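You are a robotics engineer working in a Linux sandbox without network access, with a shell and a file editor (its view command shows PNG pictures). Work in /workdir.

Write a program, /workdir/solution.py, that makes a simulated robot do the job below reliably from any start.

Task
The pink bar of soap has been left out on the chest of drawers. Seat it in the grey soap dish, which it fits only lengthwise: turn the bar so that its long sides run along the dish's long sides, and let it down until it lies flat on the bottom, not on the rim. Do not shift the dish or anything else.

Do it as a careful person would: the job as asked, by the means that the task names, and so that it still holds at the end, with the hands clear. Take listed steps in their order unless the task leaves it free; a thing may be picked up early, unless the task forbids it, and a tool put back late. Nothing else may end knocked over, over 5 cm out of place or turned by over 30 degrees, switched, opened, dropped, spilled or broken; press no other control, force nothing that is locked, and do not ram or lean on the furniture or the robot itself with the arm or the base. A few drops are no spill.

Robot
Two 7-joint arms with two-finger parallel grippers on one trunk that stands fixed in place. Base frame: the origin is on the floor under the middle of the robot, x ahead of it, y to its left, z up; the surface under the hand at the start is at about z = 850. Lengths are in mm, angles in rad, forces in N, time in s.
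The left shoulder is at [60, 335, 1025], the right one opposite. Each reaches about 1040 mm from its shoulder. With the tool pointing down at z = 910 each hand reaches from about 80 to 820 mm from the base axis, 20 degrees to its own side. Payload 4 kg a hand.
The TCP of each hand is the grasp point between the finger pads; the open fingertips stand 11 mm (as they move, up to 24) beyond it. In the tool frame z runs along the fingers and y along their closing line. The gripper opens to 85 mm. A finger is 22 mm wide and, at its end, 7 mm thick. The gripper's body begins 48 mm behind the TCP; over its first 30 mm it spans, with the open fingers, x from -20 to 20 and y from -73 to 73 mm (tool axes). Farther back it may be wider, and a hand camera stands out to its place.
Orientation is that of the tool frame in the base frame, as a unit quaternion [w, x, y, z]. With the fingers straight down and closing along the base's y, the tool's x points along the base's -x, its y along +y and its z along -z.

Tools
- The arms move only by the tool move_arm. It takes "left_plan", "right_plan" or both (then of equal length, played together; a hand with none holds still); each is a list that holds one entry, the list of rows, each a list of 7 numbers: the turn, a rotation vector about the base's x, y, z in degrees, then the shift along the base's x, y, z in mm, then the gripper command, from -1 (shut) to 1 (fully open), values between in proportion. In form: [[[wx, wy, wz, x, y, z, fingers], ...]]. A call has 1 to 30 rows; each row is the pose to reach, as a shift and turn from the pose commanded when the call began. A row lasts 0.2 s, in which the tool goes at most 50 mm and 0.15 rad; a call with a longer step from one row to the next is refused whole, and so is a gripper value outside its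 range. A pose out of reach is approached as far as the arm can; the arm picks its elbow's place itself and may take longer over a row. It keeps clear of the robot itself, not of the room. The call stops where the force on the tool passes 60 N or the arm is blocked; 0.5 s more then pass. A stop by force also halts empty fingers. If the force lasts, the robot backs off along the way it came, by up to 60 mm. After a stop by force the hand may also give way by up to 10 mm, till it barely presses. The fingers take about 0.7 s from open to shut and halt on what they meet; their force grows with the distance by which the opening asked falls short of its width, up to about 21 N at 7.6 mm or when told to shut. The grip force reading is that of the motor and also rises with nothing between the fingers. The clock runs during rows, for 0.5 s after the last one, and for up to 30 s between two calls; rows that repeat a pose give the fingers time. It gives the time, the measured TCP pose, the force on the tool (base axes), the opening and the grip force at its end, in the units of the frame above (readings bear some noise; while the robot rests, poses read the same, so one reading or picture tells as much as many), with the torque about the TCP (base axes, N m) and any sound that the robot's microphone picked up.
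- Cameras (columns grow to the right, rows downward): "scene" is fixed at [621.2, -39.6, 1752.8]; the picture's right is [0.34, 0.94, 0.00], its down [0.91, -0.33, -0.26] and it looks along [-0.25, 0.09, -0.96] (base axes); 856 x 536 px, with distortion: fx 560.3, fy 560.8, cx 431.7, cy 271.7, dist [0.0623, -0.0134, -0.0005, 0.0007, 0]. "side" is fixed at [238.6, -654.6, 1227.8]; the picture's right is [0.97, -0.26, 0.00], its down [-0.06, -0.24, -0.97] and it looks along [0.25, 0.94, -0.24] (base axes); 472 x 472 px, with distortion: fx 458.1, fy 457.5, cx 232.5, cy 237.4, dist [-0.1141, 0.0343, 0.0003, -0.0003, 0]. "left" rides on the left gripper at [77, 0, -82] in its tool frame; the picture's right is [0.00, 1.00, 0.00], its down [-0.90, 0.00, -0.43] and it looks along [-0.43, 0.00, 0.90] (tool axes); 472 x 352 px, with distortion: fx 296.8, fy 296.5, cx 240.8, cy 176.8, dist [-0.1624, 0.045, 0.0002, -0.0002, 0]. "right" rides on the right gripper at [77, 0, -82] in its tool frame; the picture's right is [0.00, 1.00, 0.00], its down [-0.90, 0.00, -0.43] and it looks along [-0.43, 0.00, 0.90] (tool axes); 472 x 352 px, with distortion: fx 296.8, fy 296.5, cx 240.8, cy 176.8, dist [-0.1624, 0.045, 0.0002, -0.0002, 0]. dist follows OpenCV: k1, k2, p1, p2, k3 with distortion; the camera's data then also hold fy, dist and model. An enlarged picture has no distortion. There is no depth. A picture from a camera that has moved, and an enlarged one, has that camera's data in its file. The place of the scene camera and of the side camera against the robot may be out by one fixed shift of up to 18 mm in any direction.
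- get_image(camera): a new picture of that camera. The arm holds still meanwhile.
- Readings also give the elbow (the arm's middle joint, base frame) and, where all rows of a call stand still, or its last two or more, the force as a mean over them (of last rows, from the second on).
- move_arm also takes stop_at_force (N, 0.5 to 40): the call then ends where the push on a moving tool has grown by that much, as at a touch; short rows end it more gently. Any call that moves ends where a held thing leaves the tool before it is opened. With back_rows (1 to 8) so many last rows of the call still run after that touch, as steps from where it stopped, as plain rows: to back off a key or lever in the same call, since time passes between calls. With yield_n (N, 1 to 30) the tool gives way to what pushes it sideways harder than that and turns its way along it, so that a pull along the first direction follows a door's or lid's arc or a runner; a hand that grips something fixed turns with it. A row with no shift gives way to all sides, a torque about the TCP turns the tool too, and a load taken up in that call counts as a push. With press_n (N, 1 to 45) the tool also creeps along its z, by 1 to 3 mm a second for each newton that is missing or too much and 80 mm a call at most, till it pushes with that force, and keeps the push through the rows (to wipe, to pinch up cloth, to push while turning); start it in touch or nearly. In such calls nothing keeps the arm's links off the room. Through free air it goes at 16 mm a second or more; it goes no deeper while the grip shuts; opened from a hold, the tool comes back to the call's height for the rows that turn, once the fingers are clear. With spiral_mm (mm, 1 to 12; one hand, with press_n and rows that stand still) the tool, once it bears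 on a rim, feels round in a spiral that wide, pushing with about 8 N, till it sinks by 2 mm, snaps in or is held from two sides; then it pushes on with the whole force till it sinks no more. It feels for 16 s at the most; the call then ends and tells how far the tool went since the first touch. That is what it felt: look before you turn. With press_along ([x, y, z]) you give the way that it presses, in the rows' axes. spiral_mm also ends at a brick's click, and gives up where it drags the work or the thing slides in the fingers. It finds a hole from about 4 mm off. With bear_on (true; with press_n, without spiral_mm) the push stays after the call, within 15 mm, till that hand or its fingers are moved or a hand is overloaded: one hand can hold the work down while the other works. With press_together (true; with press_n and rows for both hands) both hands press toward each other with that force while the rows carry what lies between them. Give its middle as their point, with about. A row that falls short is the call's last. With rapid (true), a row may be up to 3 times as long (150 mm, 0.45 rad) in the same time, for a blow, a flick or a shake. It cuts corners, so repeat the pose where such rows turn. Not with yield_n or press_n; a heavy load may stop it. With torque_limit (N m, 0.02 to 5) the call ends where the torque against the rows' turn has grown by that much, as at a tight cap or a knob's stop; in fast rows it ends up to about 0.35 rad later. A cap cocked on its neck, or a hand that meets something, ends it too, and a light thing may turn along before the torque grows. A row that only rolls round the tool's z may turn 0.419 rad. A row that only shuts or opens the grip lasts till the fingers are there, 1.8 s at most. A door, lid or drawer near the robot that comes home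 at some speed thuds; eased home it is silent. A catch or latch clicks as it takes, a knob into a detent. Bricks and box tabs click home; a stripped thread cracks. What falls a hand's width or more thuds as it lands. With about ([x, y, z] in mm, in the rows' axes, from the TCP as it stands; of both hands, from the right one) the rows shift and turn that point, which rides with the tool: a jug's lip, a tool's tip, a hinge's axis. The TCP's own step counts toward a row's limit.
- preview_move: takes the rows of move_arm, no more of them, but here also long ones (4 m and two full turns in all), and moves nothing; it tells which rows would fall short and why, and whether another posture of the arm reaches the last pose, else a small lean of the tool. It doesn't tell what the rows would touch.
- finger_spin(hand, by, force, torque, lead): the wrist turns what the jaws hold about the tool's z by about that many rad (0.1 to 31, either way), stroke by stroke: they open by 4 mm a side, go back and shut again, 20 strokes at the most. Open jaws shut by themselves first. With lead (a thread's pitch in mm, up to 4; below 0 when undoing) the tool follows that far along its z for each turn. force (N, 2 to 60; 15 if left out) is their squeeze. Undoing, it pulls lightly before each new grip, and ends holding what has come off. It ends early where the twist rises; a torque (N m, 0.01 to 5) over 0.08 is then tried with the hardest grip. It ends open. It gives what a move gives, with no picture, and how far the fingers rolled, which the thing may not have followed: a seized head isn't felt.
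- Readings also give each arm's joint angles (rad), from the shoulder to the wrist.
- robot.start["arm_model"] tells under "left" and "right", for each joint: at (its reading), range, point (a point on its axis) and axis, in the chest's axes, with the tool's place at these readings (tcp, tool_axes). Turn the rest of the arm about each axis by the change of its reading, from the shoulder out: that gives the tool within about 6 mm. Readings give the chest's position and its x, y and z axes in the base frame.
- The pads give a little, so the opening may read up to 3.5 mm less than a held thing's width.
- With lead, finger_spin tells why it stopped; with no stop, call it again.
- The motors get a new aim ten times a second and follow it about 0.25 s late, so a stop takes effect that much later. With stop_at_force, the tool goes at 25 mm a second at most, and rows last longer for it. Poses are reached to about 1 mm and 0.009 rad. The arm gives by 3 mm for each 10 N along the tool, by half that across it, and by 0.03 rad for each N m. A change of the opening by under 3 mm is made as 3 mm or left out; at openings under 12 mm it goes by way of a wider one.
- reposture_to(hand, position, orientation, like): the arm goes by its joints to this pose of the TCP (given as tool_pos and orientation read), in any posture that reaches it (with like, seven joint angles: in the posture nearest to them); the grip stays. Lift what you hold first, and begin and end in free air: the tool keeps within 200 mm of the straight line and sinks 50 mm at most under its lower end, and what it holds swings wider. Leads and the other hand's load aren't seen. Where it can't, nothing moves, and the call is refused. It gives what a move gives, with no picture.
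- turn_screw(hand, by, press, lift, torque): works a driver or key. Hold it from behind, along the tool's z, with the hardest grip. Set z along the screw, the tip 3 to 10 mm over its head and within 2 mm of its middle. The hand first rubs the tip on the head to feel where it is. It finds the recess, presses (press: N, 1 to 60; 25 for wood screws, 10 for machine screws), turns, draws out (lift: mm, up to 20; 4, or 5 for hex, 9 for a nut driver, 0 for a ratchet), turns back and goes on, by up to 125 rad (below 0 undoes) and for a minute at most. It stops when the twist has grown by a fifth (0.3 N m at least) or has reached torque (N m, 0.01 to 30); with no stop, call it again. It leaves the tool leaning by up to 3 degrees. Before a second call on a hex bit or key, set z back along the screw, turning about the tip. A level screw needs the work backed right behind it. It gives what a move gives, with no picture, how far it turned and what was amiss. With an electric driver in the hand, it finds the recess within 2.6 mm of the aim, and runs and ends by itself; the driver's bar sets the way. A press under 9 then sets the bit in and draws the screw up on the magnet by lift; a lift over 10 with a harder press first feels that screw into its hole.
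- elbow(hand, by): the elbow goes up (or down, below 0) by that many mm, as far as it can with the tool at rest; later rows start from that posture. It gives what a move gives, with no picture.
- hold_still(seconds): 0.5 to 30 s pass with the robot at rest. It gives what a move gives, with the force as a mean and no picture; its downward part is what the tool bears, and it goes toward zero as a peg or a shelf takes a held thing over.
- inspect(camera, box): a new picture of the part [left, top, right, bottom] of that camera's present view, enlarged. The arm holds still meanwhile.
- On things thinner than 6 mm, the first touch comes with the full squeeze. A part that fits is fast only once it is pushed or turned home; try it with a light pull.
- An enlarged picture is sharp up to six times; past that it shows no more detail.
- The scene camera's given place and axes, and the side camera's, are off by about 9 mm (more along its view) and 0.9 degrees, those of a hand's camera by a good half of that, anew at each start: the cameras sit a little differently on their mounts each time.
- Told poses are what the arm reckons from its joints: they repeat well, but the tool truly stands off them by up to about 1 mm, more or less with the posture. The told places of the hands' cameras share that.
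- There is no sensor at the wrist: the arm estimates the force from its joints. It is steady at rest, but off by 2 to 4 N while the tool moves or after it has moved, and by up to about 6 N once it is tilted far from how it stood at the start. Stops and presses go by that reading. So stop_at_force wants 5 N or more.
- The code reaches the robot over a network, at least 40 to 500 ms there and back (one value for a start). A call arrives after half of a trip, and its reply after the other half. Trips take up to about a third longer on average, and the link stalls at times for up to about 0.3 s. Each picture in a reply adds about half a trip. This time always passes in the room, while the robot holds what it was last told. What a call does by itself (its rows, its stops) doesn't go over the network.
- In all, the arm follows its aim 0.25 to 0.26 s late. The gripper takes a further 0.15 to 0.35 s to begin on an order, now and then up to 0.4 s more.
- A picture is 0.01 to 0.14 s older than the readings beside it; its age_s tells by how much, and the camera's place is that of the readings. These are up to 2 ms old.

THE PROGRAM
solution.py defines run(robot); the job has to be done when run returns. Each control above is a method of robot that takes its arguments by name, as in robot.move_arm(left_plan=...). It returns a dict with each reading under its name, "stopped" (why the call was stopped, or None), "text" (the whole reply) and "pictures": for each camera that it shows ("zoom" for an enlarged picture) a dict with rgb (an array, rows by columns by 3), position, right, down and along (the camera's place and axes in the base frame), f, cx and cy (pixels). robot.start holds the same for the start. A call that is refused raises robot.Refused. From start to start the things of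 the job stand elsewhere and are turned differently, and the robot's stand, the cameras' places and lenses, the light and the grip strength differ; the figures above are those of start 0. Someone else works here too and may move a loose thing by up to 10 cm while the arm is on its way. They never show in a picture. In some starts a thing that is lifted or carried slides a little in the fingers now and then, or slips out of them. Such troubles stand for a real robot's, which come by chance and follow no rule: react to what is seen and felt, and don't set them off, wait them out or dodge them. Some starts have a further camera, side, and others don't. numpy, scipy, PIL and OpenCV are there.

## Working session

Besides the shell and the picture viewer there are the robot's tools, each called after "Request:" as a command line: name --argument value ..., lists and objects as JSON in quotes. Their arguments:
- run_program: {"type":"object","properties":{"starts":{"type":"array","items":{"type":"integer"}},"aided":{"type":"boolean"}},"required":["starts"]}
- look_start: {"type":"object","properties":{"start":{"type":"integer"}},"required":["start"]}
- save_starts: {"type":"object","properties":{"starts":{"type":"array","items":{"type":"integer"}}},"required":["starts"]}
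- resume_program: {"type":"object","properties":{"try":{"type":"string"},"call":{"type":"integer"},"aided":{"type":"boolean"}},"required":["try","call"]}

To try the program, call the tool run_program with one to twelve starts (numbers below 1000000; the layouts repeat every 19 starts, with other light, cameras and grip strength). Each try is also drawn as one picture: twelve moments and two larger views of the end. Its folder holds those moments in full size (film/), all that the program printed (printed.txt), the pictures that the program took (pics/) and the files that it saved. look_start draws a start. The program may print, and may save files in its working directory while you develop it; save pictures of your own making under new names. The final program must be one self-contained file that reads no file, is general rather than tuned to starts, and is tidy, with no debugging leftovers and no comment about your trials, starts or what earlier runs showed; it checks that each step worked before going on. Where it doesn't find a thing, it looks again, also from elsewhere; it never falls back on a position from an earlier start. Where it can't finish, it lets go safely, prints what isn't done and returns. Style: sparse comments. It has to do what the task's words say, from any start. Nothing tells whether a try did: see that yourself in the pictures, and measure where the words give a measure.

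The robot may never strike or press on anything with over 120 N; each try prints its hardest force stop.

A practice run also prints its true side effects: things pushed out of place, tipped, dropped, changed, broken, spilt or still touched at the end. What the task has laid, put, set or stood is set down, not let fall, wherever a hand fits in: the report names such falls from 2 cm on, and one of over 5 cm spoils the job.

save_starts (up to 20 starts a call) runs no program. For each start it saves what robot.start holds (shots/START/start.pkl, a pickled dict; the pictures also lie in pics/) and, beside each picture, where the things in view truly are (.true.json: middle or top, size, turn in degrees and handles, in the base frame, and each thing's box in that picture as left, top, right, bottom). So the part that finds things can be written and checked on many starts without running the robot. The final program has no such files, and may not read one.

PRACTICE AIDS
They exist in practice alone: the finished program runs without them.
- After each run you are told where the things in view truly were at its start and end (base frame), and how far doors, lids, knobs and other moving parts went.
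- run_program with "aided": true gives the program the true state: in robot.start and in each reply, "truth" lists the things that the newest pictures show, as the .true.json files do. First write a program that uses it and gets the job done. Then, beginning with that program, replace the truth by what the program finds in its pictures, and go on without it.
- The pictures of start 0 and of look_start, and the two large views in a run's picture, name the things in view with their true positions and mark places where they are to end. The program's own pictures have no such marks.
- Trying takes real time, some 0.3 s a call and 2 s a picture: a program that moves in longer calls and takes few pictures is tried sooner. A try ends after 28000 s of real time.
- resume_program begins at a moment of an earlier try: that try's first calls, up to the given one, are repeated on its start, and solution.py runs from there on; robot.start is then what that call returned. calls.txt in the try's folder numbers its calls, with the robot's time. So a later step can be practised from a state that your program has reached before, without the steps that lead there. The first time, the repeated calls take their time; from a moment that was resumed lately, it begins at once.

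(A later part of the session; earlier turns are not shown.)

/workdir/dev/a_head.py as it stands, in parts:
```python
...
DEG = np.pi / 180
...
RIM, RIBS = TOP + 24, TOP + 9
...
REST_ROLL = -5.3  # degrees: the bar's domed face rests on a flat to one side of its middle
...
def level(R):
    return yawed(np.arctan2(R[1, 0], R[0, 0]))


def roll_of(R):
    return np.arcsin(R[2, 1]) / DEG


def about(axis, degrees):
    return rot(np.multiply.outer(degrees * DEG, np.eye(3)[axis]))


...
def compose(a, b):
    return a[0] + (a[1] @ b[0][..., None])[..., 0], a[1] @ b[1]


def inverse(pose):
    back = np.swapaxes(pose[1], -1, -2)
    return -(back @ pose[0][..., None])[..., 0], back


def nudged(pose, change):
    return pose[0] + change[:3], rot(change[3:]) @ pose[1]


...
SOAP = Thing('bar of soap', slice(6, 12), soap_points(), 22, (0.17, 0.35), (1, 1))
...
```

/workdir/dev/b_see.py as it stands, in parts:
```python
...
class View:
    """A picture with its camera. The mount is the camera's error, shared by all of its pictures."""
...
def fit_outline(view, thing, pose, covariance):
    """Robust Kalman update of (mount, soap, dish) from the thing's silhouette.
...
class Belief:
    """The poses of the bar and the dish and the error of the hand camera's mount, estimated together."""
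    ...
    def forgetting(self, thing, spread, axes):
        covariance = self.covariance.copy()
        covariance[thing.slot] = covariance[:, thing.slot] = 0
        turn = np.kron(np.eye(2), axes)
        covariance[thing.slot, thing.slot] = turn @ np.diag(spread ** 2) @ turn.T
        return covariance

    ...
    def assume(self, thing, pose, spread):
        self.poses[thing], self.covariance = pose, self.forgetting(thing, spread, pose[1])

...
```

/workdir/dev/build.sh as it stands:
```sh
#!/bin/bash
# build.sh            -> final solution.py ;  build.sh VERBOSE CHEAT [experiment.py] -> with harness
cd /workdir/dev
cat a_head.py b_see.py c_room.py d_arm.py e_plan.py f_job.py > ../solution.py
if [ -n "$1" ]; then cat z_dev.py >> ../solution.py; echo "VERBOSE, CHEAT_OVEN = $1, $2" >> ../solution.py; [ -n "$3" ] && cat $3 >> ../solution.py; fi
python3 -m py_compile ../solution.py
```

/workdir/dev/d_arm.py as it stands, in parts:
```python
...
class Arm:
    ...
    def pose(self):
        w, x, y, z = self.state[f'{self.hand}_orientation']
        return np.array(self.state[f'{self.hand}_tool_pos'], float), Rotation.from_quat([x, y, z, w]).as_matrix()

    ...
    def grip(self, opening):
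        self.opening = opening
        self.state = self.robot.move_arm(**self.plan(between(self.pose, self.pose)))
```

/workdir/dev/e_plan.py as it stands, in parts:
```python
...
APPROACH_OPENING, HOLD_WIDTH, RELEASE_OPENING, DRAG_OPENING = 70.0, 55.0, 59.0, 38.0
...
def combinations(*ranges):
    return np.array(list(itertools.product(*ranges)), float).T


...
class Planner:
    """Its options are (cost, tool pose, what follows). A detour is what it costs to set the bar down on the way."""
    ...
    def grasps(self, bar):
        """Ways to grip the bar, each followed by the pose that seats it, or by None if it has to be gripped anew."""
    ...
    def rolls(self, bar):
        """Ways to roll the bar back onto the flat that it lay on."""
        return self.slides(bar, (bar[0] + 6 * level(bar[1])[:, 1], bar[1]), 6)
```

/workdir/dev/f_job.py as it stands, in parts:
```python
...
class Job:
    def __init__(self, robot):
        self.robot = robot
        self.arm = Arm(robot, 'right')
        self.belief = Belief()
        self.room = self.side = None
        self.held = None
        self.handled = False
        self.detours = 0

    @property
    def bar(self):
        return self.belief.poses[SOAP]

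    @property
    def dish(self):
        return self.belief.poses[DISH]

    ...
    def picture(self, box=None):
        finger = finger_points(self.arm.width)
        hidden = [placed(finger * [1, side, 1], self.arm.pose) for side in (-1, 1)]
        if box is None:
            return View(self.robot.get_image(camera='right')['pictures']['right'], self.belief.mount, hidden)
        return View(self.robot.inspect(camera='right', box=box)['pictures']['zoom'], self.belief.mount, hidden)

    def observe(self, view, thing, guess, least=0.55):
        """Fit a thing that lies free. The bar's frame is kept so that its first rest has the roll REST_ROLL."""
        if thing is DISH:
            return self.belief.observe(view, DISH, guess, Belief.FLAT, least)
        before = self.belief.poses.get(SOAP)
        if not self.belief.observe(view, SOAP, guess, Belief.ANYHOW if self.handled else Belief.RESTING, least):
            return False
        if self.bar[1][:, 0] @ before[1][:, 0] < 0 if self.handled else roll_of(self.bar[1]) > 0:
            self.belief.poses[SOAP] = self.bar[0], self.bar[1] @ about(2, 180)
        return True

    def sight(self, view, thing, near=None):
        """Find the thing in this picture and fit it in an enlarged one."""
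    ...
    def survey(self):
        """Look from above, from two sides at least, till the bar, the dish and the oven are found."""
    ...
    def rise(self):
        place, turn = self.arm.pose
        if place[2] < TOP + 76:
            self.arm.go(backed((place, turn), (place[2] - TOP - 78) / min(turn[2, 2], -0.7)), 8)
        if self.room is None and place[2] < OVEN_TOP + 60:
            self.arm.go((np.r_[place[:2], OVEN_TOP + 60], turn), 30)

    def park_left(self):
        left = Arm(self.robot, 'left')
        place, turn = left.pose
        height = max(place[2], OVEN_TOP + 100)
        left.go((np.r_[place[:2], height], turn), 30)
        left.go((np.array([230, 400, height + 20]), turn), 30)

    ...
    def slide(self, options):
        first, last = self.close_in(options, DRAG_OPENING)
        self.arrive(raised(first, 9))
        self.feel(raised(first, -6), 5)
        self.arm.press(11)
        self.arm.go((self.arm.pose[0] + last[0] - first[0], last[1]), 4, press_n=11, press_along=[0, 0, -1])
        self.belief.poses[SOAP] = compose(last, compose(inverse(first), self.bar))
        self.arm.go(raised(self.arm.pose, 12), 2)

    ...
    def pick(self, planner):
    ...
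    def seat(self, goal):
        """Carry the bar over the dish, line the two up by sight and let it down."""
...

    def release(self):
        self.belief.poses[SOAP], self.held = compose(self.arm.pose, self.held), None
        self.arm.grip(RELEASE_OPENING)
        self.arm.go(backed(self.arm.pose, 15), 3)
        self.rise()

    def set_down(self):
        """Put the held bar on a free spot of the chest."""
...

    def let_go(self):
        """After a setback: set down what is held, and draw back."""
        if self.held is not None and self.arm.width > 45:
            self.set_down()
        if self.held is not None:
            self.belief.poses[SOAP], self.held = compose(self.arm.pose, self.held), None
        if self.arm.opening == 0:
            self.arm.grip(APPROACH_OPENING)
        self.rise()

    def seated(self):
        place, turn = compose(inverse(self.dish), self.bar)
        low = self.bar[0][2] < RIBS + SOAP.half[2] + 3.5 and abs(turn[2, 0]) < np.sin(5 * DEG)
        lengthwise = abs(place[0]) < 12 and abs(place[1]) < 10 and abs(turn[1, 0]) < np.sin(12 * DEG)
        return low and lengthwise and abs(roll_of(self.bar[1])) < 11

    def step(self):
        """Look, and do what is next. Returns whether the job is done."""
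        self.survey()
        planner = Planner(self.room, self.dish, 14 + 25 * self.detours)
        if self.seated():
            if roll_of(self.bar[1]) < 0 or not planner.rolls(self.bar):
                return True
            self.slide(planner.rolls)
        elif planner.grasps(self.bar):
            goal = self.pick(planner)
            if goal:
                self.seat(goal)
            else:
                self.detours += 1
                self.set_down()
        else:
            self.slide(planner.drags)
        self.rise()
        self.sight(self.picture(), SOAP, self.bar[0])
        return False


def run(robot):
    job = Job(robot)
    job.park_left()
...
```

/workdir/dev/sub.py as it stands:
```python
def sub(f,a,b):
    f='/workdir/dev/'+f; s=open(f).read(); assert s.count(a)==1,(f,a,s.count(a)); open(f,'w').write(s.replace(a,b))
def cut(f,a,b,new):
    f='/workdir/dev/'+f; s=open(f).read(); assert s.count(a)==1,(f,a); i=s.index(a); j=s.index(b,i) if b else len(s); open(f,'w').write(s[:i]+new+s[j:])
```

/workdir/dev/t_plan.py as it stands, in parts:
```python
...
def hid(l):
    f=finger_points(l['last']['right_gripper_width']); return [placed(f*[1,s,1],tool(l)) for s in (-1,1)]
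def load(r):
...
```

```bash
cd /workdir; grep -A26 'pick t' runs/015_start35/full.txt | grep -v 'mv ' | cut -c1-130; for s in 29 30 31 32 34 36 37; do echo $s $(grep '# held' runs/015_start$s/full.txt | sed -E 's/.*true (\[[^]]*\]).* (t[0-9]+) dish.*/\1\2/' | tr -s ' '); done; for s in 29 30 31 32 34 35 36 37; do echo $s $(grep -A30 'seat t' runs/015_start$s/full.txt | grep 'soap err' | sed -E 's/.*(roll [-0-9.]+).*/\1/'); done
```

```text
  pick t30 w 54.1 [369  29 902] y114 t2 [648 -30 862] y177 t0
    # held true [ 1.5  0.2 10.6] est [-0.  -0.  11.5] [650 -29 903] y177 t4 dish [648 -30 862] y177 t0
    right27 soap err [-1.4  0.3 -1. ] 0.2 roll -4.4 pitch 2.4 /4 z 903
    right27 dish err [-0.1  0.6 -0.2] 0.4 roll 0.1 pitch 0.0 /0 z 862
    # held true [ 1.1  0.4 11. ] est [-0.  -0.  11.5] [649 -27 899] y177 t4 dish [648 -30 862] y177 t0
    # held true [ 1.3  0.1 10.8] est [-0.  -0.  11.5] [650 -28 877] y177 t4 dish [648 -30 862] y177 t0
  seat t43 w 59.3 [650 -27 874] y178 t11 [648 -30 862] y177 t0
    rightz34 soap err [-0.2  0.5  2.1] -0.0 roll -5.3 pitch -0.0 /11 z 874
    rightz40 soap err [-0.7  0.7  1.5] -0.3 roll -3.8 pitch 0.3 /11 z 874
    rightz41 dish err [-0.4  0.6 -0.1] 0.4 roll -0.0 pitch 0.1 /0 z 862
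    rightz45 soap err [-0.6  0.4  1.4] -0.2 roll -3.8 pitch 0.4 /11 z 874
    rightz46 dish err [-0.4  0.3 -0. ] 0.4 roll -0.0 pitch 0.1 /0 z 862
The bar of soap lies flat in the dish.
cpu 7
29 [-0.4 -0. 15.8]t0 [-0.6 -0.4 15.5]t1 [-0.6 0.2 16.1]t3 [-0.2 -0. 15.9]t3
30 [ 1. -0.7 11.9]t1 [-0.1 0.9 14.5]t7 [ 0.7 1.1 14.3]t4 [ 0.7 0.8 14.8]t8 [ 0.2 1.2 14.2]t8 [ 0.9 1.2 14. ]t8
31 [ 0.4 0.4 11.7]t0 [ 0.2 -0.5 11.1]t0 [ 0.2 -0.1 11.5]t0 [ 0.2 0.5 11.8]t0
32 [-1.4 -0.2 11.7]t2 [-2.1 -0. 11.8]t3 [-1.3 -0.4 12.1]t4 [-1.5 -0.2 11.7]t4
34 [ 0.6 0.4 13.7]t1 [ 0.4 0. 13.9]t4 [ 0.5 0. 13.5]t0 [ 0.6 0.1 13.4]t0 [-0.2 -0.2 12.8]t1
36 [-0.6 -0.1 14.8]t1 [ 0. 0.6 14.8]t0 [-0.5 -0.4 14.7]t1 [-0.3 0.4 14. ]t1
37 [ 0.5 -0. 9.9]t1 [ 0.2 -0. 9.7]t0 [-0.6 -0.1 10. ]t4 [ 0.1 -0.1 9.8]t4
29 roll -5.1 roll -5.1 roll -5.1
30 roll -4.8 roll -4.8 roll -4.8
31 roll -5.8 roll -5.5 roll -5.6
32 roll -5.5 roll -5.0 roll -5.0
34 roll -4.8 roll -5.2 roll -5.3
35 roll -5.3 roll -3.8 roll -3.8
36 roll -5.4 roll -5.8 roll -5.7
37 roll -7.8 roll -5.3 roll -5.4
```

```bash
cd /workdir; cat > /tmp/t10.py <<'E'
import sys; sys.path.insert(0,'dev')
from t_plan import *
for r in sys.argv[1:]:
    L=pickle.load(open(r+'/log.pkl','rb'))
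    k=[i for i,l in enumerate(L) if l['held'] is not None][-1]
    B=Belief(); B.mount=L[k+1]['mount'].copy(); B.covariance[:6,:6]=np.diag(np.r_[.3,.3,.5,[.1*DEG]*3]**2); o=[]
    for l in L[k+1:]:
        for n,ok,p,m in l.get('fits',[]):
            if n=='bar of soap' and ok:
                t=[t for t in l['truth'] if t['name']=='bar of soap'][0]
                v=View(l['pic'],B.mount,hid(l)); g=(p[0],level(p[1])); res=[]
                for z in (10,0.4):
                    g=(np.r_[p[0][:2],874],level(p[1]))
                    ch,cov,vis,fit=fit_outline(v,SOAP,g,B.forgetting(SOAP,np.array([20,20,z,10*DEG,10*DEG,20*DEG]),g[1])); q=nudged(g,ch[6:12]); ax=q[1][:,0]
                    res.append('%5.1f±%.1f z%+.1f'%(roll_of(q[1]),np.sqrt(ax@cov[9:12,9:12]@ax)/DEG,q[0][2]-874))
                o.append(' '.join(res))
    print(r[5:],'t%d'%t['tilt'],*o,sep=' | ')
E
python3 /tmp/t10.py runs/015_* runs/013_start{24,26,4,6,8}
```

```text
015_start29 | t0 |  -5.0±1.5 z+1.1  -5.2±1.4 z+0.3 |  -4.5±4.0 z+0.8  -5.3±4.4 z+0.1 |  -1.9±5.1 z+0.9   0.5±5.7 z+0.1
015_start30 | t0 |  -3.6±3.8 z+0.9  -3.1±4.0 z+0.3 |  -5.0±2.6 z+1.1  -4.2±2.7 z+0.1 |  -4.0±4.8 z+0.6  -2.5±5.0 z+0.1
015_start31 | t0 |  -5.0±1.5 z+1.0  -4.4±1.6 z+0.3 |  -4.9±3.1 z+1.1  -6.2±3.5 z+0.1 |   1.8±5.7 z+1.2   2.2±5.9 z+0.2
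015_start32 | t0 |   5.5±1.3 z+0.7   5.3±1.3 z+0.2 |  -4.3±2.1 z+1.3  -3.3±1.6 z+0.1 |  -3.9±5.0 z+0.9  -4.5±3.8 z+0.1
015_start34 | t0 |  -4.2±5.0 z+1.5  -4.4±2.8 z+0.4 |  -5.2±2.0 z+2.2  -5.8±2.1 z+0.2 |  -3.4±5.4 z+1.6   2.5±2.3 z+0.2
015_start35 | t11 |   5.4±1.5 z+1.8   4.1±1.6 z+0.5 |   5.7±1.8 z+2.2   3.8±1.8 z+0.1 |   4.0±5.6 z+1.4   3.4±3.7 z+0.2
015_start36 | t0 |  -5.5±1.6 z+1.6  -5.0±1.6 z+0.5 |  -7.0±3.0 z+1.8  -8.9±3.7 z+0.2 |  -5.8±4.8 z+2.3  -2.5±2.1 z+0.1
015_start37 | t0 |  -4.0±2.1 z+1.2  -2.4±2.0 z+0.3 |  -3.0±1.5 z+0.9  -2.3±1.3 z+0.1 |  -1.5±5.0 z+2.3  -0.4±4.2 z+0.2
013_start24 | t0 |   4.6±1.6 z+1.1   3.6±1.4 z+0.2 |  -4.8±0.6 z+0.8  -4.6±0.6 z+0.1 |  -5.0±1.5 z+1.0  -4.3±1.3 z+0.1
013_start26 | t0 |  -4.3±2.3 z+1.7  -3.4±2.2 z+0.4 |  -3.8±1.2 z+0.7  -3.4±1.1 z+0.1 |  -4.9±5.4 z+1.4  -6.5±3.3 z+0.1
013_start4 | t0 |  -3.8±2.1 z+2.0  -2.8±2.3 z+0.5 |  -3.9±1.7 z+2.3  -1.8±1.7 z+0.2 |  -2.4±4.2 z+1.7  -1.4±4.7 z+0.2
013_start6 | t0 |  -2.1±3.9 z+2.0  -0.1±2.9 z+0.4 |  -6.3±1.9 z+2.8  -8.6±1.7 z+0.2 |  -3.2±3.0 z+4.4   1.4±2.4 z+0.1
013_start8 | t0 |  -4.8±3.1 z+0.7  -3.2±3.0 z+0.2 |  -6.1±2.1 z+0.9  -6.9±1.7 z+0.1 |  -5.1±3.5 z+1.0  -4.5±3.5 z+0.1
```

```bash
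cd /workdir; grep -v 'mv ' runs/013_start6/full.txt | head -14 | cut -c1-120;  python3 - <<'E'
import pickle,numpy as np
np.set_printoptions(precision=1,suppress=True)
L=pickle.load(open('runs/013_start6/log.pkl','rb'))
for i,l in enumerate(L):
    if 'fits' in l: m=l['fits'][-1][3]; print(i,l['tag'],m[:3],m[3:]*57.3,[t['centre'] for t in l['truth'] if t['name']=='bar of soap'])
E
```

```text
    rightz8 soap err [-3.9 -2.7  0. ] 0.8 roll -4.1 pitch -0.0 /0 z 865
    rightz9 dish no fit
    rightz10 dish no fit
    rightz11 dish no fit
    rightz15 soap err [-0.9 -1.1  0. ] 0.7 roll -4.4 pitch -0.1 /0 z 865
    rightz16 dish err [-0.2 -0.1  0. ] 0.2 roll -0.2 pitch 0.2 /0 z 862
    oven None 376.0
    rightz21 soap err [-2.  -3.1 -0.1] -0.4 roll -2.6 pitch -0.1 /0 z 865
    rightz26 soap err [-2. -3. -0.] -0.4 roll -2.0 pitch -0.1 /0 z 865
    right29 soap err [-1.9 -3.1 -0.3] -0.8 roll -1.7 pitch -0.0 /0 z 865
    # held true [ 2.3  0.4 17.6] est [-1.   0.  15.5] [511 320 902] y72 t0 dish [660 150 862] y90 t0
  pick t31 w 54.3 [511 320 902] y72 t0 [660 150 862] y90 t0
    # held true [ 2.3 -0.2 17.5] est [-1.   0.  15.5] [662 153 903] y91 t3 dish [660 150 862] y90 t0
    right34 soap err [-0.2 -3.3 -1. ] -0.4 roll -6.1 pitch -0.4 /3 z 903
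2 rightz8 [-0.8 -0.7  5.7] [-0.2  0.2  0. ] [[562.0, 324.0, 865.0]]
3 rightz9 [-0.8 -0.7  5.7] [-0.2  0.2  0. ] [[562.0, 324.0, 865.0]]
4 rightz10 [-0.8 -0.7  5.7] [-0.2  0.2  0. ] [[562.0, 324.0, 865.0]]
5 rightz11 [-0.8 -0.7  5.7] [-0.2  0.2  0. ] [[562.0, 324.0, 865.0]]
7 rightz15 [0.2 0.2 7.5] [0.  0.1 0.1] [[562.0, 324.0, 865.0]]
8 rightz16 [ 0.9 -0.3  7.6] [0.1 0.2 0. ] [[562.0, 324.0, 865.0]]
10 rightz21 [ 1.1 -0.2  7.4] [0.1 0.3 0. ] [[512.0, 320.0, 865.0]]
12 rightz26 [ 1.2 -0.2  7.4] [ 0.1  0.3 -0. ] [[512.0, 320.0, 865.0]]
13 right29 [ 1.1 -0.7  7.4] [ 0.1  0.3 -0.1] [[512.0, 320.0, 865.0]]
14 right34 [ 2.  -1.4  7.2] [ 0.3  0.4 -0.3] [[662.0, 153.0, 903.0]]
16 rightz41 [ 1.9 -1.6  7.3] [ 0.3  0.3 -0.4] [[661.0, 152.0, 874.0]]
19 rightz47 [ 1.6 -2.1  7.3] [ 0.4  0.3 -0.3] [[661.0, 152.0, 874.0]]
20 rightz48 [ 1.5 -2.2  7.3] [ 0.4  0.3 -0.3] [[661.0, 152.0, 874.0]]
22 rightz52 [ 1.5 -2.2  7.3] [ 0.4  0.3 -0.3] [[661.0, 152.0, 874.0]]
23 rightz53 [ 1.5 -2.3  7.4] [ 0.4  0.3 -0.3] [[661.0, 152.0, 874.0]]
```

```bash
cd /workdir/dev; python3 - <<'E'
from sub import *
sub('f_job.py','''        return self.belief.poses[SOAP]

''','''        """The bar's pose. Lying about level, it lies on one of its two flats."""
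        place, turn = self.belief.poses[SOAP]
        if self.held is None and abs(roll_of(turn)) < 10 and abs(turn[2, 0]) < np.sin(2.5 * DEG):
            turn = level(turn) @ about(0, np.copysign(REST_ROLL, roll_of(turn)))
        return place, turn

''')
sub('f_job.py','''        if self.bar[1][:, 0] @ before[1][:, 0] < 0 if self.handled else roll_of(self.bar[1]) > 0:
            self.belief.poses[SOAP] = self.bar[0], self.bar[1] @ about(2, 180)
        return True
''','''        place, turn = self.belief.poses[SOAP]
        by_roll = before is None or (abs(roll_of(turn)) > 1.5 and not self.handled)
        if roll_of(turn) > 0 if by_roll else turn[:, 0] @ before[1][:, 0] < 0:
            self.belief.poses[SOAP] = place, turn @ about(2, 180)
        return True
''')
sub('f_job.py','''        self.belief.poses[SOAP] = compose(last, compose(inverse(first), self.bar))
''','''        self.belief.assume(SOAP, compose(last, compose(inverse(first), self.bar)), Belief.ANYHOW)
''')
sub('f_job.py','''    def release(self):
        self.belief.poses[SOAP], self.held = compose(self.arm.pose, self.held), None
        self.arm.grip(RELEASE_OPENING)
''','''    def release(self):
        self.belief.assume(SOAP, compose(self.arm.pose, self.held), Belief.ANYHOW)
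        self.held = None
        self.arm.grip(RELEASE_OPENING)
''')
cut('f_job.py','    def let_go(self):',None,'''    def let_go(self):
        """After a setback: set down what is held, and draw back."""
        if self.held is not None and self.arm.width > 45:
            self.set_down()
        elif self.held is not None:
            self.release()
        elif self.arm.opening == 0:
            self.arm.grip(APPROACH_OPENING)
        self.rise()

    def seated(self):
        place, turn = compose(inverse(self.dish), self.bar)
        low = self.bar[0][2] < RIBS + SOAP.half[2] + 4.5 and abs(turn[2, 0]) < np.sin(5 * DEG)
        lengthwise = abs(place[0]) < 12 and abs(place[1]) < 10 and abs(turn[1, 0]) < np.sin(12 * DEG)
        return low and lengthwise and abs(roll_of(self.bar[1])) < 11

    def step(self):
        """Look, and do what is next. Returns whether the job is done."""
        self.survey()
        planner = Planner(self.room, self.dish, 14 + 25 * self.detours)
        if self.seated():
            if roll_of(self.bar[1]) < 0 or self.nudges == 2 or not planner.rolls(self.bar):
                return True
            self.nudges += 1
            self.slide(planner.rolls)
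        elif planner.grasps(self.bar):
            goal = self.pick(planner)
            if goal:
                self.seat(goal)
            else:
                self.detours += 1
                self.set_down()
        else:
            self.slide(planner.drags)
        self.rise()
        self.sight(self.picture(), SOAP, self.bar[0])
        return False


def run(robot):
    job = Job(robot)
    job.park_left()
    for _ in range(12):
        try:
            if job.step():
                print('The bar of soap lies flat in the dish.')
                return
        except (Setback, robot.Refused) as why:
            print(f'Setback: {why}.')
            with contextlib.suppress(robot.Refused):
                job.let_go()
    print('Not done: the bar of soap was not seen lying flat in the dish.')

''')
sub('f_job.py','        self.detours = 0\n','        self.detours = self.nudges = 0\n')
E
cat > x_mirror.py <<'E'
_seatings = Planner.seatings
def seatings(self, grip):
    p, c, e = _seatings(self, grip)
    flip, mirror, extra, shift = combinations((0, 180), (0, 1), (0, -2, 2.5, 5, 10, 16), (0, -2, 2, -4, 4))
    return p, c + 14 * (1 - mirror), e
Planner.seatings = seatings
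E
cd ..; dev/build.sh 2 0 x_mirror.py && python3 dev/t_plan.py runs/015_start29 && echo ok
```

```text
runs/015_start29 back 778.0 grasps 52 direct 52 ease 3.3 seat min 0.0 1.4s best direct True rests 152 [423.1 155.9 865. ] 130 ease 2.2 0.8s
ok
```

```bash
cd /workdir; ls; ls dev runs; cat dev/build.sh; cat dev/x_mirror.py; wc -l dev/*.py
```

```text
__pycache__
dev
pics
runs
shots
solution.py
start0
dev:
a_head.py
b_see.py
build.sh
c_room.py
cam.py
ch.py
col.py
d_arm.py
e1.py
e2.py
e3.py
e4.py
e_plan.py
f_job.py
learn.py
learn2.py
learn3.py
learn4.py
lib.py
m.png
mont.py
mounts.pkl
mounts2.pkl
p0.py
right.png
scene_0.png
scene_1.png
scene_2.png
show.py
sub.py
t_bel.py
t_coarse.py
t_hand.py
t_map.py
t_oven.py
t_oven2.py
t_plan.py
tab.py
x_mirror.py
x_orbit.py
x_prev.py
z_dev.py

runs:
002_start0
003_start7
004_start7
005_start7
006_start19
006_start20
006_start21
006_start22
006_start23
006_start24
009_start14
010_start31
010_start33
010_start35
011_start33
012_start0
012_start1
012_start2
012_start3
012_start5
012_start7
013_start24
013_start26
013_start4
013_start6
013_start8
013_start9
014_start10
014_start11
014_start12
014_start13
014_start14
014_start15
014_start16
014_start17
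014_start18
015_start29
015_start30
015_start31
015_start32
015_start34
015_start35
015_start36
015_start37
#!/bin/bash
# build.sh            -> final solution.py ;  build.sh VERBOSE CHEAT [experiment.py] -> with harness
cd /workdir/dev
cat a_head.py b_see.py c_room.py d_arm.py e_plan.py f_job.py > ../solution.py
if [ -n "$1" ]; then cat z_dev.py >> ../solution.py; echo "VERBOSE, CHEAT_OVEN = $1, $2" >> ../solution.py; [ -n "$3" ] && cat $3 >> ../solution.py; fi
python3 -m py_compile ../solution.py
_seatings = Planner.seatings
def seatings(self, grip):
    p, c, e = _seatings(self, grip)
    flip, mirror, extra, shift = combinations((0, 180), (0, 1), (0, -2, 2.5, 5, 10, 16), (0, -2, 2, -4, 4))
    return p, c + 14 * (1 - mirror), e
Planner.seatings = seatings
  157 dev/a_head.py
  203 dev/b_see.py
   83 dev/c_room.py
   16 dev/cam.py
   10 dev/ch.py
   27 dev/col.py
  113 dev/d_arm.py
   23 dev/e1.py
   33 dev/e2.py
   39 dev/e3.py
   30 dev/e4.py
  132 dev/e_plan.py
  340 dev/f_job.py
   53 dev/learn.py
   49 dev/learn2.py
   59 dev/learn3.py
   73 dev/learn4.py
   33 dev/lib.py
   14 dev/mont.py
   74 dev/p0.py
   10 dev/show.py
    4 dev/sub.py
   23 dev/t_bel.py
   13 dev/t_coarse.py
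   21 dev/t_hand.py
   16 dev/t_map.py
   27 dev/t_oven.py
   15 dev/t_oven2.py
   28 dev/t_plan.py
   13 dev/tab.py
    6 dev/x_mirror.py
   18 dev/x_orbit.py
   10 dev/x_prev.py
   68 dev/z_dev.py
 1833 total
```

```bash
cd /workdir/dev; cat a_head.py b_see.py
```

```text
"""Seat the pink bar of soap lengthwise in the grey soap dish.

Lengths are in mm and angles in rad, in the robot's base frame. A pose is (place, rotation matrix).
"""
import contextlib
import functools
import itertools

import cv2
import numpy as np
from scipy.ndimage import binary_fill_holes, distance_transform_edt, gaussian_filter1d
from scipy.spatial.transform import Rotation

DEG = np.pi / 180
UP = np.array([0.0, 0.0, 1.0])
DOWN = np.diag([-1.0, 1.0, -1.0])
TOP = 850.0
RIM, RIBS = TOP + 24, TOP + 9
OVEN_TOP = TOP + 255
REST_ROLL = -5.3  # degrees: the bar's domed face rests on a flat to one side of its middle
CAMERA_PLACE = np.array([77.0, 0.0, -82.0])
CAMERA_AXIS = np.array([-0.43, 0.0, 0.903])


class Setback(Exception):
    """A step did not work out: look again and plan anew."""


# ---------------------------------------------------------------- geometry

def rot(v):
    return Rotation.from_rotvec(v).as_matrix()


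def rotvec(R):
    return Rotation.from_matrix(R).as_rotvec()


def yawed(angle):
    return rot(np.multiply.outer(angle, UP))


def unit(v):
    return v / np.maximum(np.linalg.norm(v, axis=-1, keepdims=True), 1e-9)


def swing(a, b):
    """Rotation vector of the shortest turn from direction a to direction b."""
    a, b = unit(a), unit(b)
    return unit(np.cross(a, b)) * np.arccos(np.clip(np.sum(a * b, -1, keepdims=True), -1, 1))


def lean_and_yaw(R):
    lean = swing(UP, R[:, 2])
    flat = rot(-lean) @ R
    return lean, np.arctan2(flat[1, 0], flat[0, 0])


def level(R):
    return yawed(np.arctan2(R[1, 0], R[0, 0]))


def roll_of(R):
    return np.arcsin(R[2, 1]) / DEG


def about(axis, degrees):
    return rot(np.multiply.outer(degrees * DEG, np.eye(3)[axis]))


def wrap(angle, period=2 * np.pi):
    return (angle + period / 2) % period - period / 2


def placed(points, pose):
    return points @ np.swapaxes(pose[1], -1, -2) + pose[0][..., None, :]


def compose(a, b):
    return a[0] + (a[1] @ b[0][..., None])[..., 0], a[1] @ b[1]


def inverse(pose):
    back = np.swapaxes(pose[1], -1, -2)
    return -(back @ pose[0][..., None])[..., 0], back


def nudged(pose, change):
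    return pose[0] + change[:3], rot(change[3:]) @ pose[1]


def box_distance(points, half, radius=0.0):
    """Signed distance from a rounded box about the origin."""
    q = abs(points) - half + radius
    return np.linalg.norm(np.maximum(q, 0), axis=-1) + np.minimum(q.max(-1), 0) - radius


# ---------------------------------------------------------------- shapes

def mirrored(points, axes):
    for axis in axes:
        points = np.vstack([points, points * (1 - 2 * np.eye(3)[axis])])
    return points


def soap_points():
    t = np.linspace(0.03, np.pi / 2 - 0.03, 12)
    r = (np.cos(t) ** 3.05 + np.sin(t) ** 3.05) ** (-1 / 3.05)
    sections = [(0, 28.22, 15.0), (16, 27.83, 15.0), (27, 27.1, 15.0), (32.1, 25.5, 14.8), (36.1, 22.4, 14.0),
                (39.1, 18.5, 12.8), (41.6, 13.4, 11.1), (43.1, 8.6, 8.5), (43.6, 6.2, 7.4)]
    quarter = [np.c_[np.full(len(t), x), b * r * np.cos(t), c * r * np.sin(t)] for x, b, c in sections]
    return mirrored(np.vstack(quarter), (0, 1, 2))


def dish_points():
    t = np.linspace(0, np.pi / 2, 10)
    levels = [(62.05, 44.5, 25, 11.7), (62.05, 44.5, 25, 10.9), (51.9, 33.7, 29, -12)]
    quarter = [np.c_[a - r + r * np.cos(t), b - r + r * np.sin(t), np.full(len(t), z)] for a, b, r, z in levels]
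    return mirrored(np.vstack(quarter), (0, 1))


class Thing:
    """A convex outline with a tint: log(R/G) and log(B/G), less those of the wood."""

    def __init__(self, name, slot, points, corner, tint, contrast):
        self.name, self.slot, self.points, self.corner = name, slot, points, corner
        self.tint, self.contrast = np.array(tint), np.array(contrast, np.float32)
        self.half = points.max(0)


SOAP = Thing('bar of soap', slice(6, 12), soap_points(), 22, (0.17, 0.35), (1, 1))
DISH = Thing('soap dish', slice(12, 18), dish_points(), 25, (-0.18, 0.25), (-1, 1))


def fingertip(width):
    """How far the fingertips stand beyond the TCP at this opening."""
    return np.sqrt(57.5 ** 2 - (width / 2 - 5.5) ** 2) - 33


def finger_points(width):
    """Points round the finger on the tool's +y side, from the pad's tip up to the knuckle."""
    inner, tip = width / 2, fingertip(width)
    profile = [(8, 0, 0), (8, 7, 0), (11, 0, 3), (11, 7, 3), (7, 13.5, 6), (7.5, 16, 11), (9, 19, 17),
               (11, 0, 38), (11, 23, 25), (14, 32, 44), (19, 14, 48)]
    points = [(x, inner + out, tip - back) for x, out, back in profile] + [(15, 61 + width / 7, -65)]
    return mirrored(np.array(points), (0,))


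def hand_spheres(width):
    """The hand as rows of (x, y, z, radius) in the tool frame; radius 0 marks the fingers."""
    fingers = np.pad(mirrored(finger_points(width), (1,)), ((0, 0), (0, 1)))
    wrist = [(0, 0, -z, 41) for z in range(100, 260, 15)] + [(0, 0, -265, 52), (0, 0, -310, 66)]
    plug_box = [(-58, y, z, 6) for y in (-13, 13) for z in (-80, -108)]
    cameras = [(82, 0, -92, 23)] + [(72, y, -145, 20) for y in (-30, 0, 30)]
    return np.vstack([fingers, wrist, plug_box, cameras])


# ---------------------------------------------------------------- seeing

CELL = 2.0
CORNER = np.array([150.0, -500.0])
GRID = np.dstack(np.meshgrid(np.arange(CORNER[0], 1060, CELL), np.arange(CORNER[1], 600, CELL), indexing='ij'))


class View:
    """A picture with its camera. The mount is the camera's error, shared by all of its pictures."""

    def __init__(self, picture, mount, hidden=()):
        self.mount = mount
        self.axes = np.array([picture['right'], picture['down'], picture['along']], float)
        self.position = np.array(picture['position'], float)
        self.focal = np.array([picture['f'], picture.get('fy', picture['f'])])
        self.centre = np.array([picture['cx'], picture['cy']])
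        self.dist = picture.get('dist', np.zeros(5))
        rgb = np.asarray(picture['rgb'], np.float32)
        self.size = np.array(rgb.shape[1::-1])
        self.logs = np.log(rgb + 12)
        smooth = np.log(cv2.GaussianBlur(rgb, (0, 0), 0.8) + 3)
        tint = smooth[..., [0, 2]] - smooth[..., 1:2]
        self.tint = tint - self.wood_tint(tint[::3, ::3].reshape(-1, 2))
        self.hidden = hidden

    @staticmethod
    def wood_tint(tints):
        wood = np.array([0.28, -0.32], np.float32)
        for radius in (0.15, 0.12, 0.09, 0.09, 0.09):
            near = tints[np.linalg.norm(tints - wood, axis=1) < radius]
            if len(near) > 200:
                wood = near.mean(0)
        return wood

    def eye(self):
        return self.position + self.mount[:3] @ self.axes

    def project(self, points, change=0.0):
        mount = self.mount + change
        p = (points - self.position - mount[:3] @ self.axes) @ (rot(mount[3:]) @ self.axes).T
        x, y = (p[..., k] / np.maximum(p[..., 2], 1.0) for k in (0, 1))
        k1, k2, p1, p2, k3 = self.dist
        r2 = np.minimum(x * x + y * y, 2.0)
        k = 1 + r2 * (k1 + r2 * (k2 + r2 * k3))
        bent = np.stack([x * k + 2 * p1 * x * y + p2 * r2, y * k + 2 * p2 * x * y + p1 * r2], -1)
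        return np.clip(bent * self.focal + self.centre, -1e4, 1e4)

    def scale(self, point):
        return self.focal[0] / max((point - self.eye()) @ self.axes[2], 1.0)

    @staticmethod
    def sample(image, uv):
        return cv2.remap(image, uv.astype(np.float32), None, cv2.INTER_LINEAR, borderMode=cv2.BORDER_REPLICATE)

    def shows(self, uv):
        """Which of these pixels lie in the picture and not behind the fingers or what they hold."""
        mask = np.full(self.size[::-1], 255, np.uint8)
        for points in self.hidden:
            hull = cv2.convexHull(self.project(points).astype(np.int32))
            cv2.fillConvexPoly(mask, hull, 0)
            cv2.polylines(mask, [hull], True, 0, int(5 * self.scale(points[0])) + 1)
        inside = ((uv > 3) & (uv < self.size - 4)).all(-1)
        u, v = np.moveaxis(np.clip(uv, 0, self.size - 1).astype(int), -1, 0)
        return inside & (mask[v, u] > 0)

    def plan_view(self, image, z):
        """The image laid on the grid at height z, and where it is seen."""
        uv = self.project(np.dstack([GRID, np.full(GRID.shape[:2], z)]))
        return self.sample(image, uv), self.shows(uv)

    def likeness(self, tint, spread=0.15):
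        return 1 / (1 + (np.linalg.norm(self.tint - np.float32(tint), axis=-1) / spread) ** 6)


def candidates(view, thing, near=None):
    """The three level poses at which the thing's footprint best matches its tint, with their scores."""
    like = view.likeness(thing.tint, 0.2)
    if thing is DISH:
        like = np.maximum(like, 0.6 * view.likeness(SOAP.tint, 0.2))
    like, seen = view.plan_view(like, TOP + 18)
    signed = ((2 * like - 1) * seen).astype(np.float32)
    span = np.arange(-42, 43) * CELL
    offsets = np.dstack(np.meshgrid(span, span, indexing='ij'))
    yaws = np.arange(0, 180, 10) * DEG
    scores = []
    for yaw in yaws:
        d = box_distance(offsets @ yawed(yaw)[:2, :2], thing.half[:2], thing.corner)
        inside, ring = (d < -1) & (d > -20), (d > 3) & (d < 13)
        scores.append(cv2.filter2D(signed, -1, inside / inside.sum() - ring / ring.sum()))
    score, turn = np.max(scores, 0), np.argmax(scores, 0)
    if near is not None:
        score[np.linalg.norm(GRID - near[:2], axis=-1) > 140] = 0
    found = []
    while len(found) < 3 and score.max() > 0.45:
        best = np.unravel_index(score.argmax(), score.shape)
        found.append(((np.r_[GRID[best], TOP + round(thing.half[2])], yawed(yaws[turn[best]])), score[best]))
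        score[np.linalg.norm(GRID - GRID[best], axis=-1) < 30] = 0
    return found


def outline(view, thing, pose, count=90):
    """Evenly spaced points of the thing's silhouette, in its own frame, and their normals in the picture."""
    uv = view.project(placed(thing.points, pose))
    loop = cv2.convexHull(uv.astype(np.float32), returnPoints=False)[:, 0]
    loop = np.r_[loop, loop[0]]
    sides = np.diff(uv[loop], axis=0)
    length = np.r_[0, np.cumsum(np.linalg.norm(sides, axis=1))]
    at = (np.arange(count) + 0.5) / count * length[-1]
    points = np.stack([np.interp(at, length, column) for column in thing.points[loop].T], 1)
    return points, unit(sides[np.clip(np.searchsorted(length, at) - 1, 0, None)][:, ::-1] * [1, -1])


def edges(view, thing, uv, normals, span):
    """Along each normal: the sharpest step near to where the thing's tint ends, and whether there is one."""
    t = np.arange(-span - 8, span + 8, 0.5)
    lines = uv[:, None] + normals[:, None] * t[:, None]
    along = (normals[:, ::-1] * [-1, 1])[:, None]
    image = np.dstack([view.tint @ thing.contrast, view.logs])
    profiles = np.mean([view.sample(image, lines + k * along) for k in range(-2, 3)], 0)
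    drop = -10 * gaussian_filter1d(profiles[..., 0], 4, axis=1, order=1) * (abs(t) < span + 2) * view.shows(lines)
    slope = gaussian_filter1d(profiles[..., 1:], 1.5, axis=1, order=1)
    sharp = np.linalg.norm(slope - 0.7 * slope.mean(-1, keepdims=True), axis=-1)
    window = np.exp(-0.5 * ((t - t[drop.argmax(1), None] - 0.5) / 2) ** 2)
    peak = np.clip((sharp * window).argmax(1), 1, len(t) - 2)
    before, top, after = (sharp[np.arange(len(uv)), peak + k] for k in (-1, 0, 1))
    fine = np.clip(0.5 * (before - after) / np.minimum(before - 2 * top + after, -1e-6), -1, 1)
    return uv + normals * (t[peak] + 0.5 * fine)[:, None], drop.max(1) > 0.08


def fit_outline(view, thing, pose, covariance):
    """Robust Kalman update of (mount, soap, dish) from the thing's silhouette.

    Returns the change, the new covariance, and the shares of the outline that are in sight and that fit.
    """
    prior = np.linalg.inv(covariance)
    change = np.zeros(18)
    scale = view.scale(pose[0])
    for span in (12, 8, 5, 3, 2, 1.5):
        points, normals = outline(view, thing, nudged(pose, change[thing.slot]))

        def pixels(x):
            return view.project(placed(points, nudged(pose, x[thing.slot])), x[:6])

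        visible = view.shows(pixels(change))
        found, strong = edges(view, thing, pixels(change), normals, span * scale)
        for _ in range(3):
            miss = [np.sum((pixels(change + step) - found) * normals, 1) / scale
                    for step in np.vstack([np.zeros(18), 1e-4 * np.eye(18)])]
            jacobian = (np.array(miss[1:]) - miss[0]) / 1e-4
            weight = visible * strong / (1 + (miss[0] / (0.35 * span)) ** 2) ** 2 / (0.3 * span + 0.1) ** 2
            information = prior + (jacobian * weight) @ jacobian.T
            change = change - np.linalg.solve(information, prior @ change + jacobian @ (weight * miss[0]))
    fitting = visible & strong & (abs(miss[0]) < max(0.9, 0.8 / scale))
    return change, np.linalg.inv(information), visible.mean(), fitting.mean()


class Belief:
    """The poses of the bar and the dish and the error of the hand camera's mount, estimated together."""

    FLAT = np.array([20, 20, 0.4, 0.4 * DEG, 0.4 * DEG, 20 * DEG])
    RESTING = np.array([20, 20, 0.4, 6 * DEG, 0.4 * DEG, 20 * DEG])
    GRIPPED = np.array([0.7, 0.7, 0.7, 2 * DEG, 1 * DEG, 0.7 * DEG])
    SLIPPED = np.array([8, 0.7, 6, 2 * DEG, 6 * DEG, 1 * DEG])
    ANYHOW = np.array([20, 20, 10, 10 * DEG, 10 * DEG, 20 * DEG])
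    DRIFT = np.array([0.5, 0.5, 0.3, 0.1 * DEG, 0.1 * DEG, 0.2 * DEG])

    def __init__(self):
        self.mount = np.zeros(6)
        self.poses = {}
        self.covariance = np.diag(np.r_[2.5, 2.5, 5, [0.4 * DEG] * 3, self.FLAT, self.FLAT] ** 2)

    def forgetting(self, thing, spread, axes):
        covariance = self.covariance.copy()
        covariance[thing.slot] = covariance[:, thing.slot] = 0
        turn = np.kron(np.eye(2), axes)
        covariance[thing.slot, thing.slot] = turn @ np.diag(spread ** 2) @ turn.T
        return covariance

    def accept(self, thing, pose, change, covariance):
        self.poses[thing] = pose
        self.poses = {other: nudged(at, change[other.slot]) for other, at in self.poses.items()}
        self.mount += change[:6]
        self.covariance = covariance

    def assume(self, thing, pose, spread):
        self.poses[thing], self.covariance = pose, self.forgetting(thing, spread, pose[1])

    def observe(self, view, thing, guess, spread, least=0.55):
        """Fit the thing near the guess. If it is where it was before, join the two sightings."""
        fits = []
        change, covariance, visible, fitting = fit_outline(view, thing, guess, self.forgetting(thing, spread, guess[1]))
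        if fitting > max(least, 0.65 * visible):
            fits.append((fitting - 0.1, guess, change, covariance))
        if thing in self.poses and np.linalg.norm(self.poses[thing][0] - guess[0]) < 30:
            prior = self.covariance.copy()
            prior[thing.slot, thing.slot] += np.diag(self.DRIFT ** 2)
            change, covariance, visible, fitting = fit_outline(view, thing, self.poses[thing], prior)
            if fitting > max(least / 2, 0.65 * visible) and change @ np.linalg.solve(prior, change) < 25:
                fits.append((fitting, self.poses[thing], change, covariance))
        if fits:
            self.accept(thing, *max(fits, key=lambda fit: fit[0])[1:])
        return bool(fits)
```

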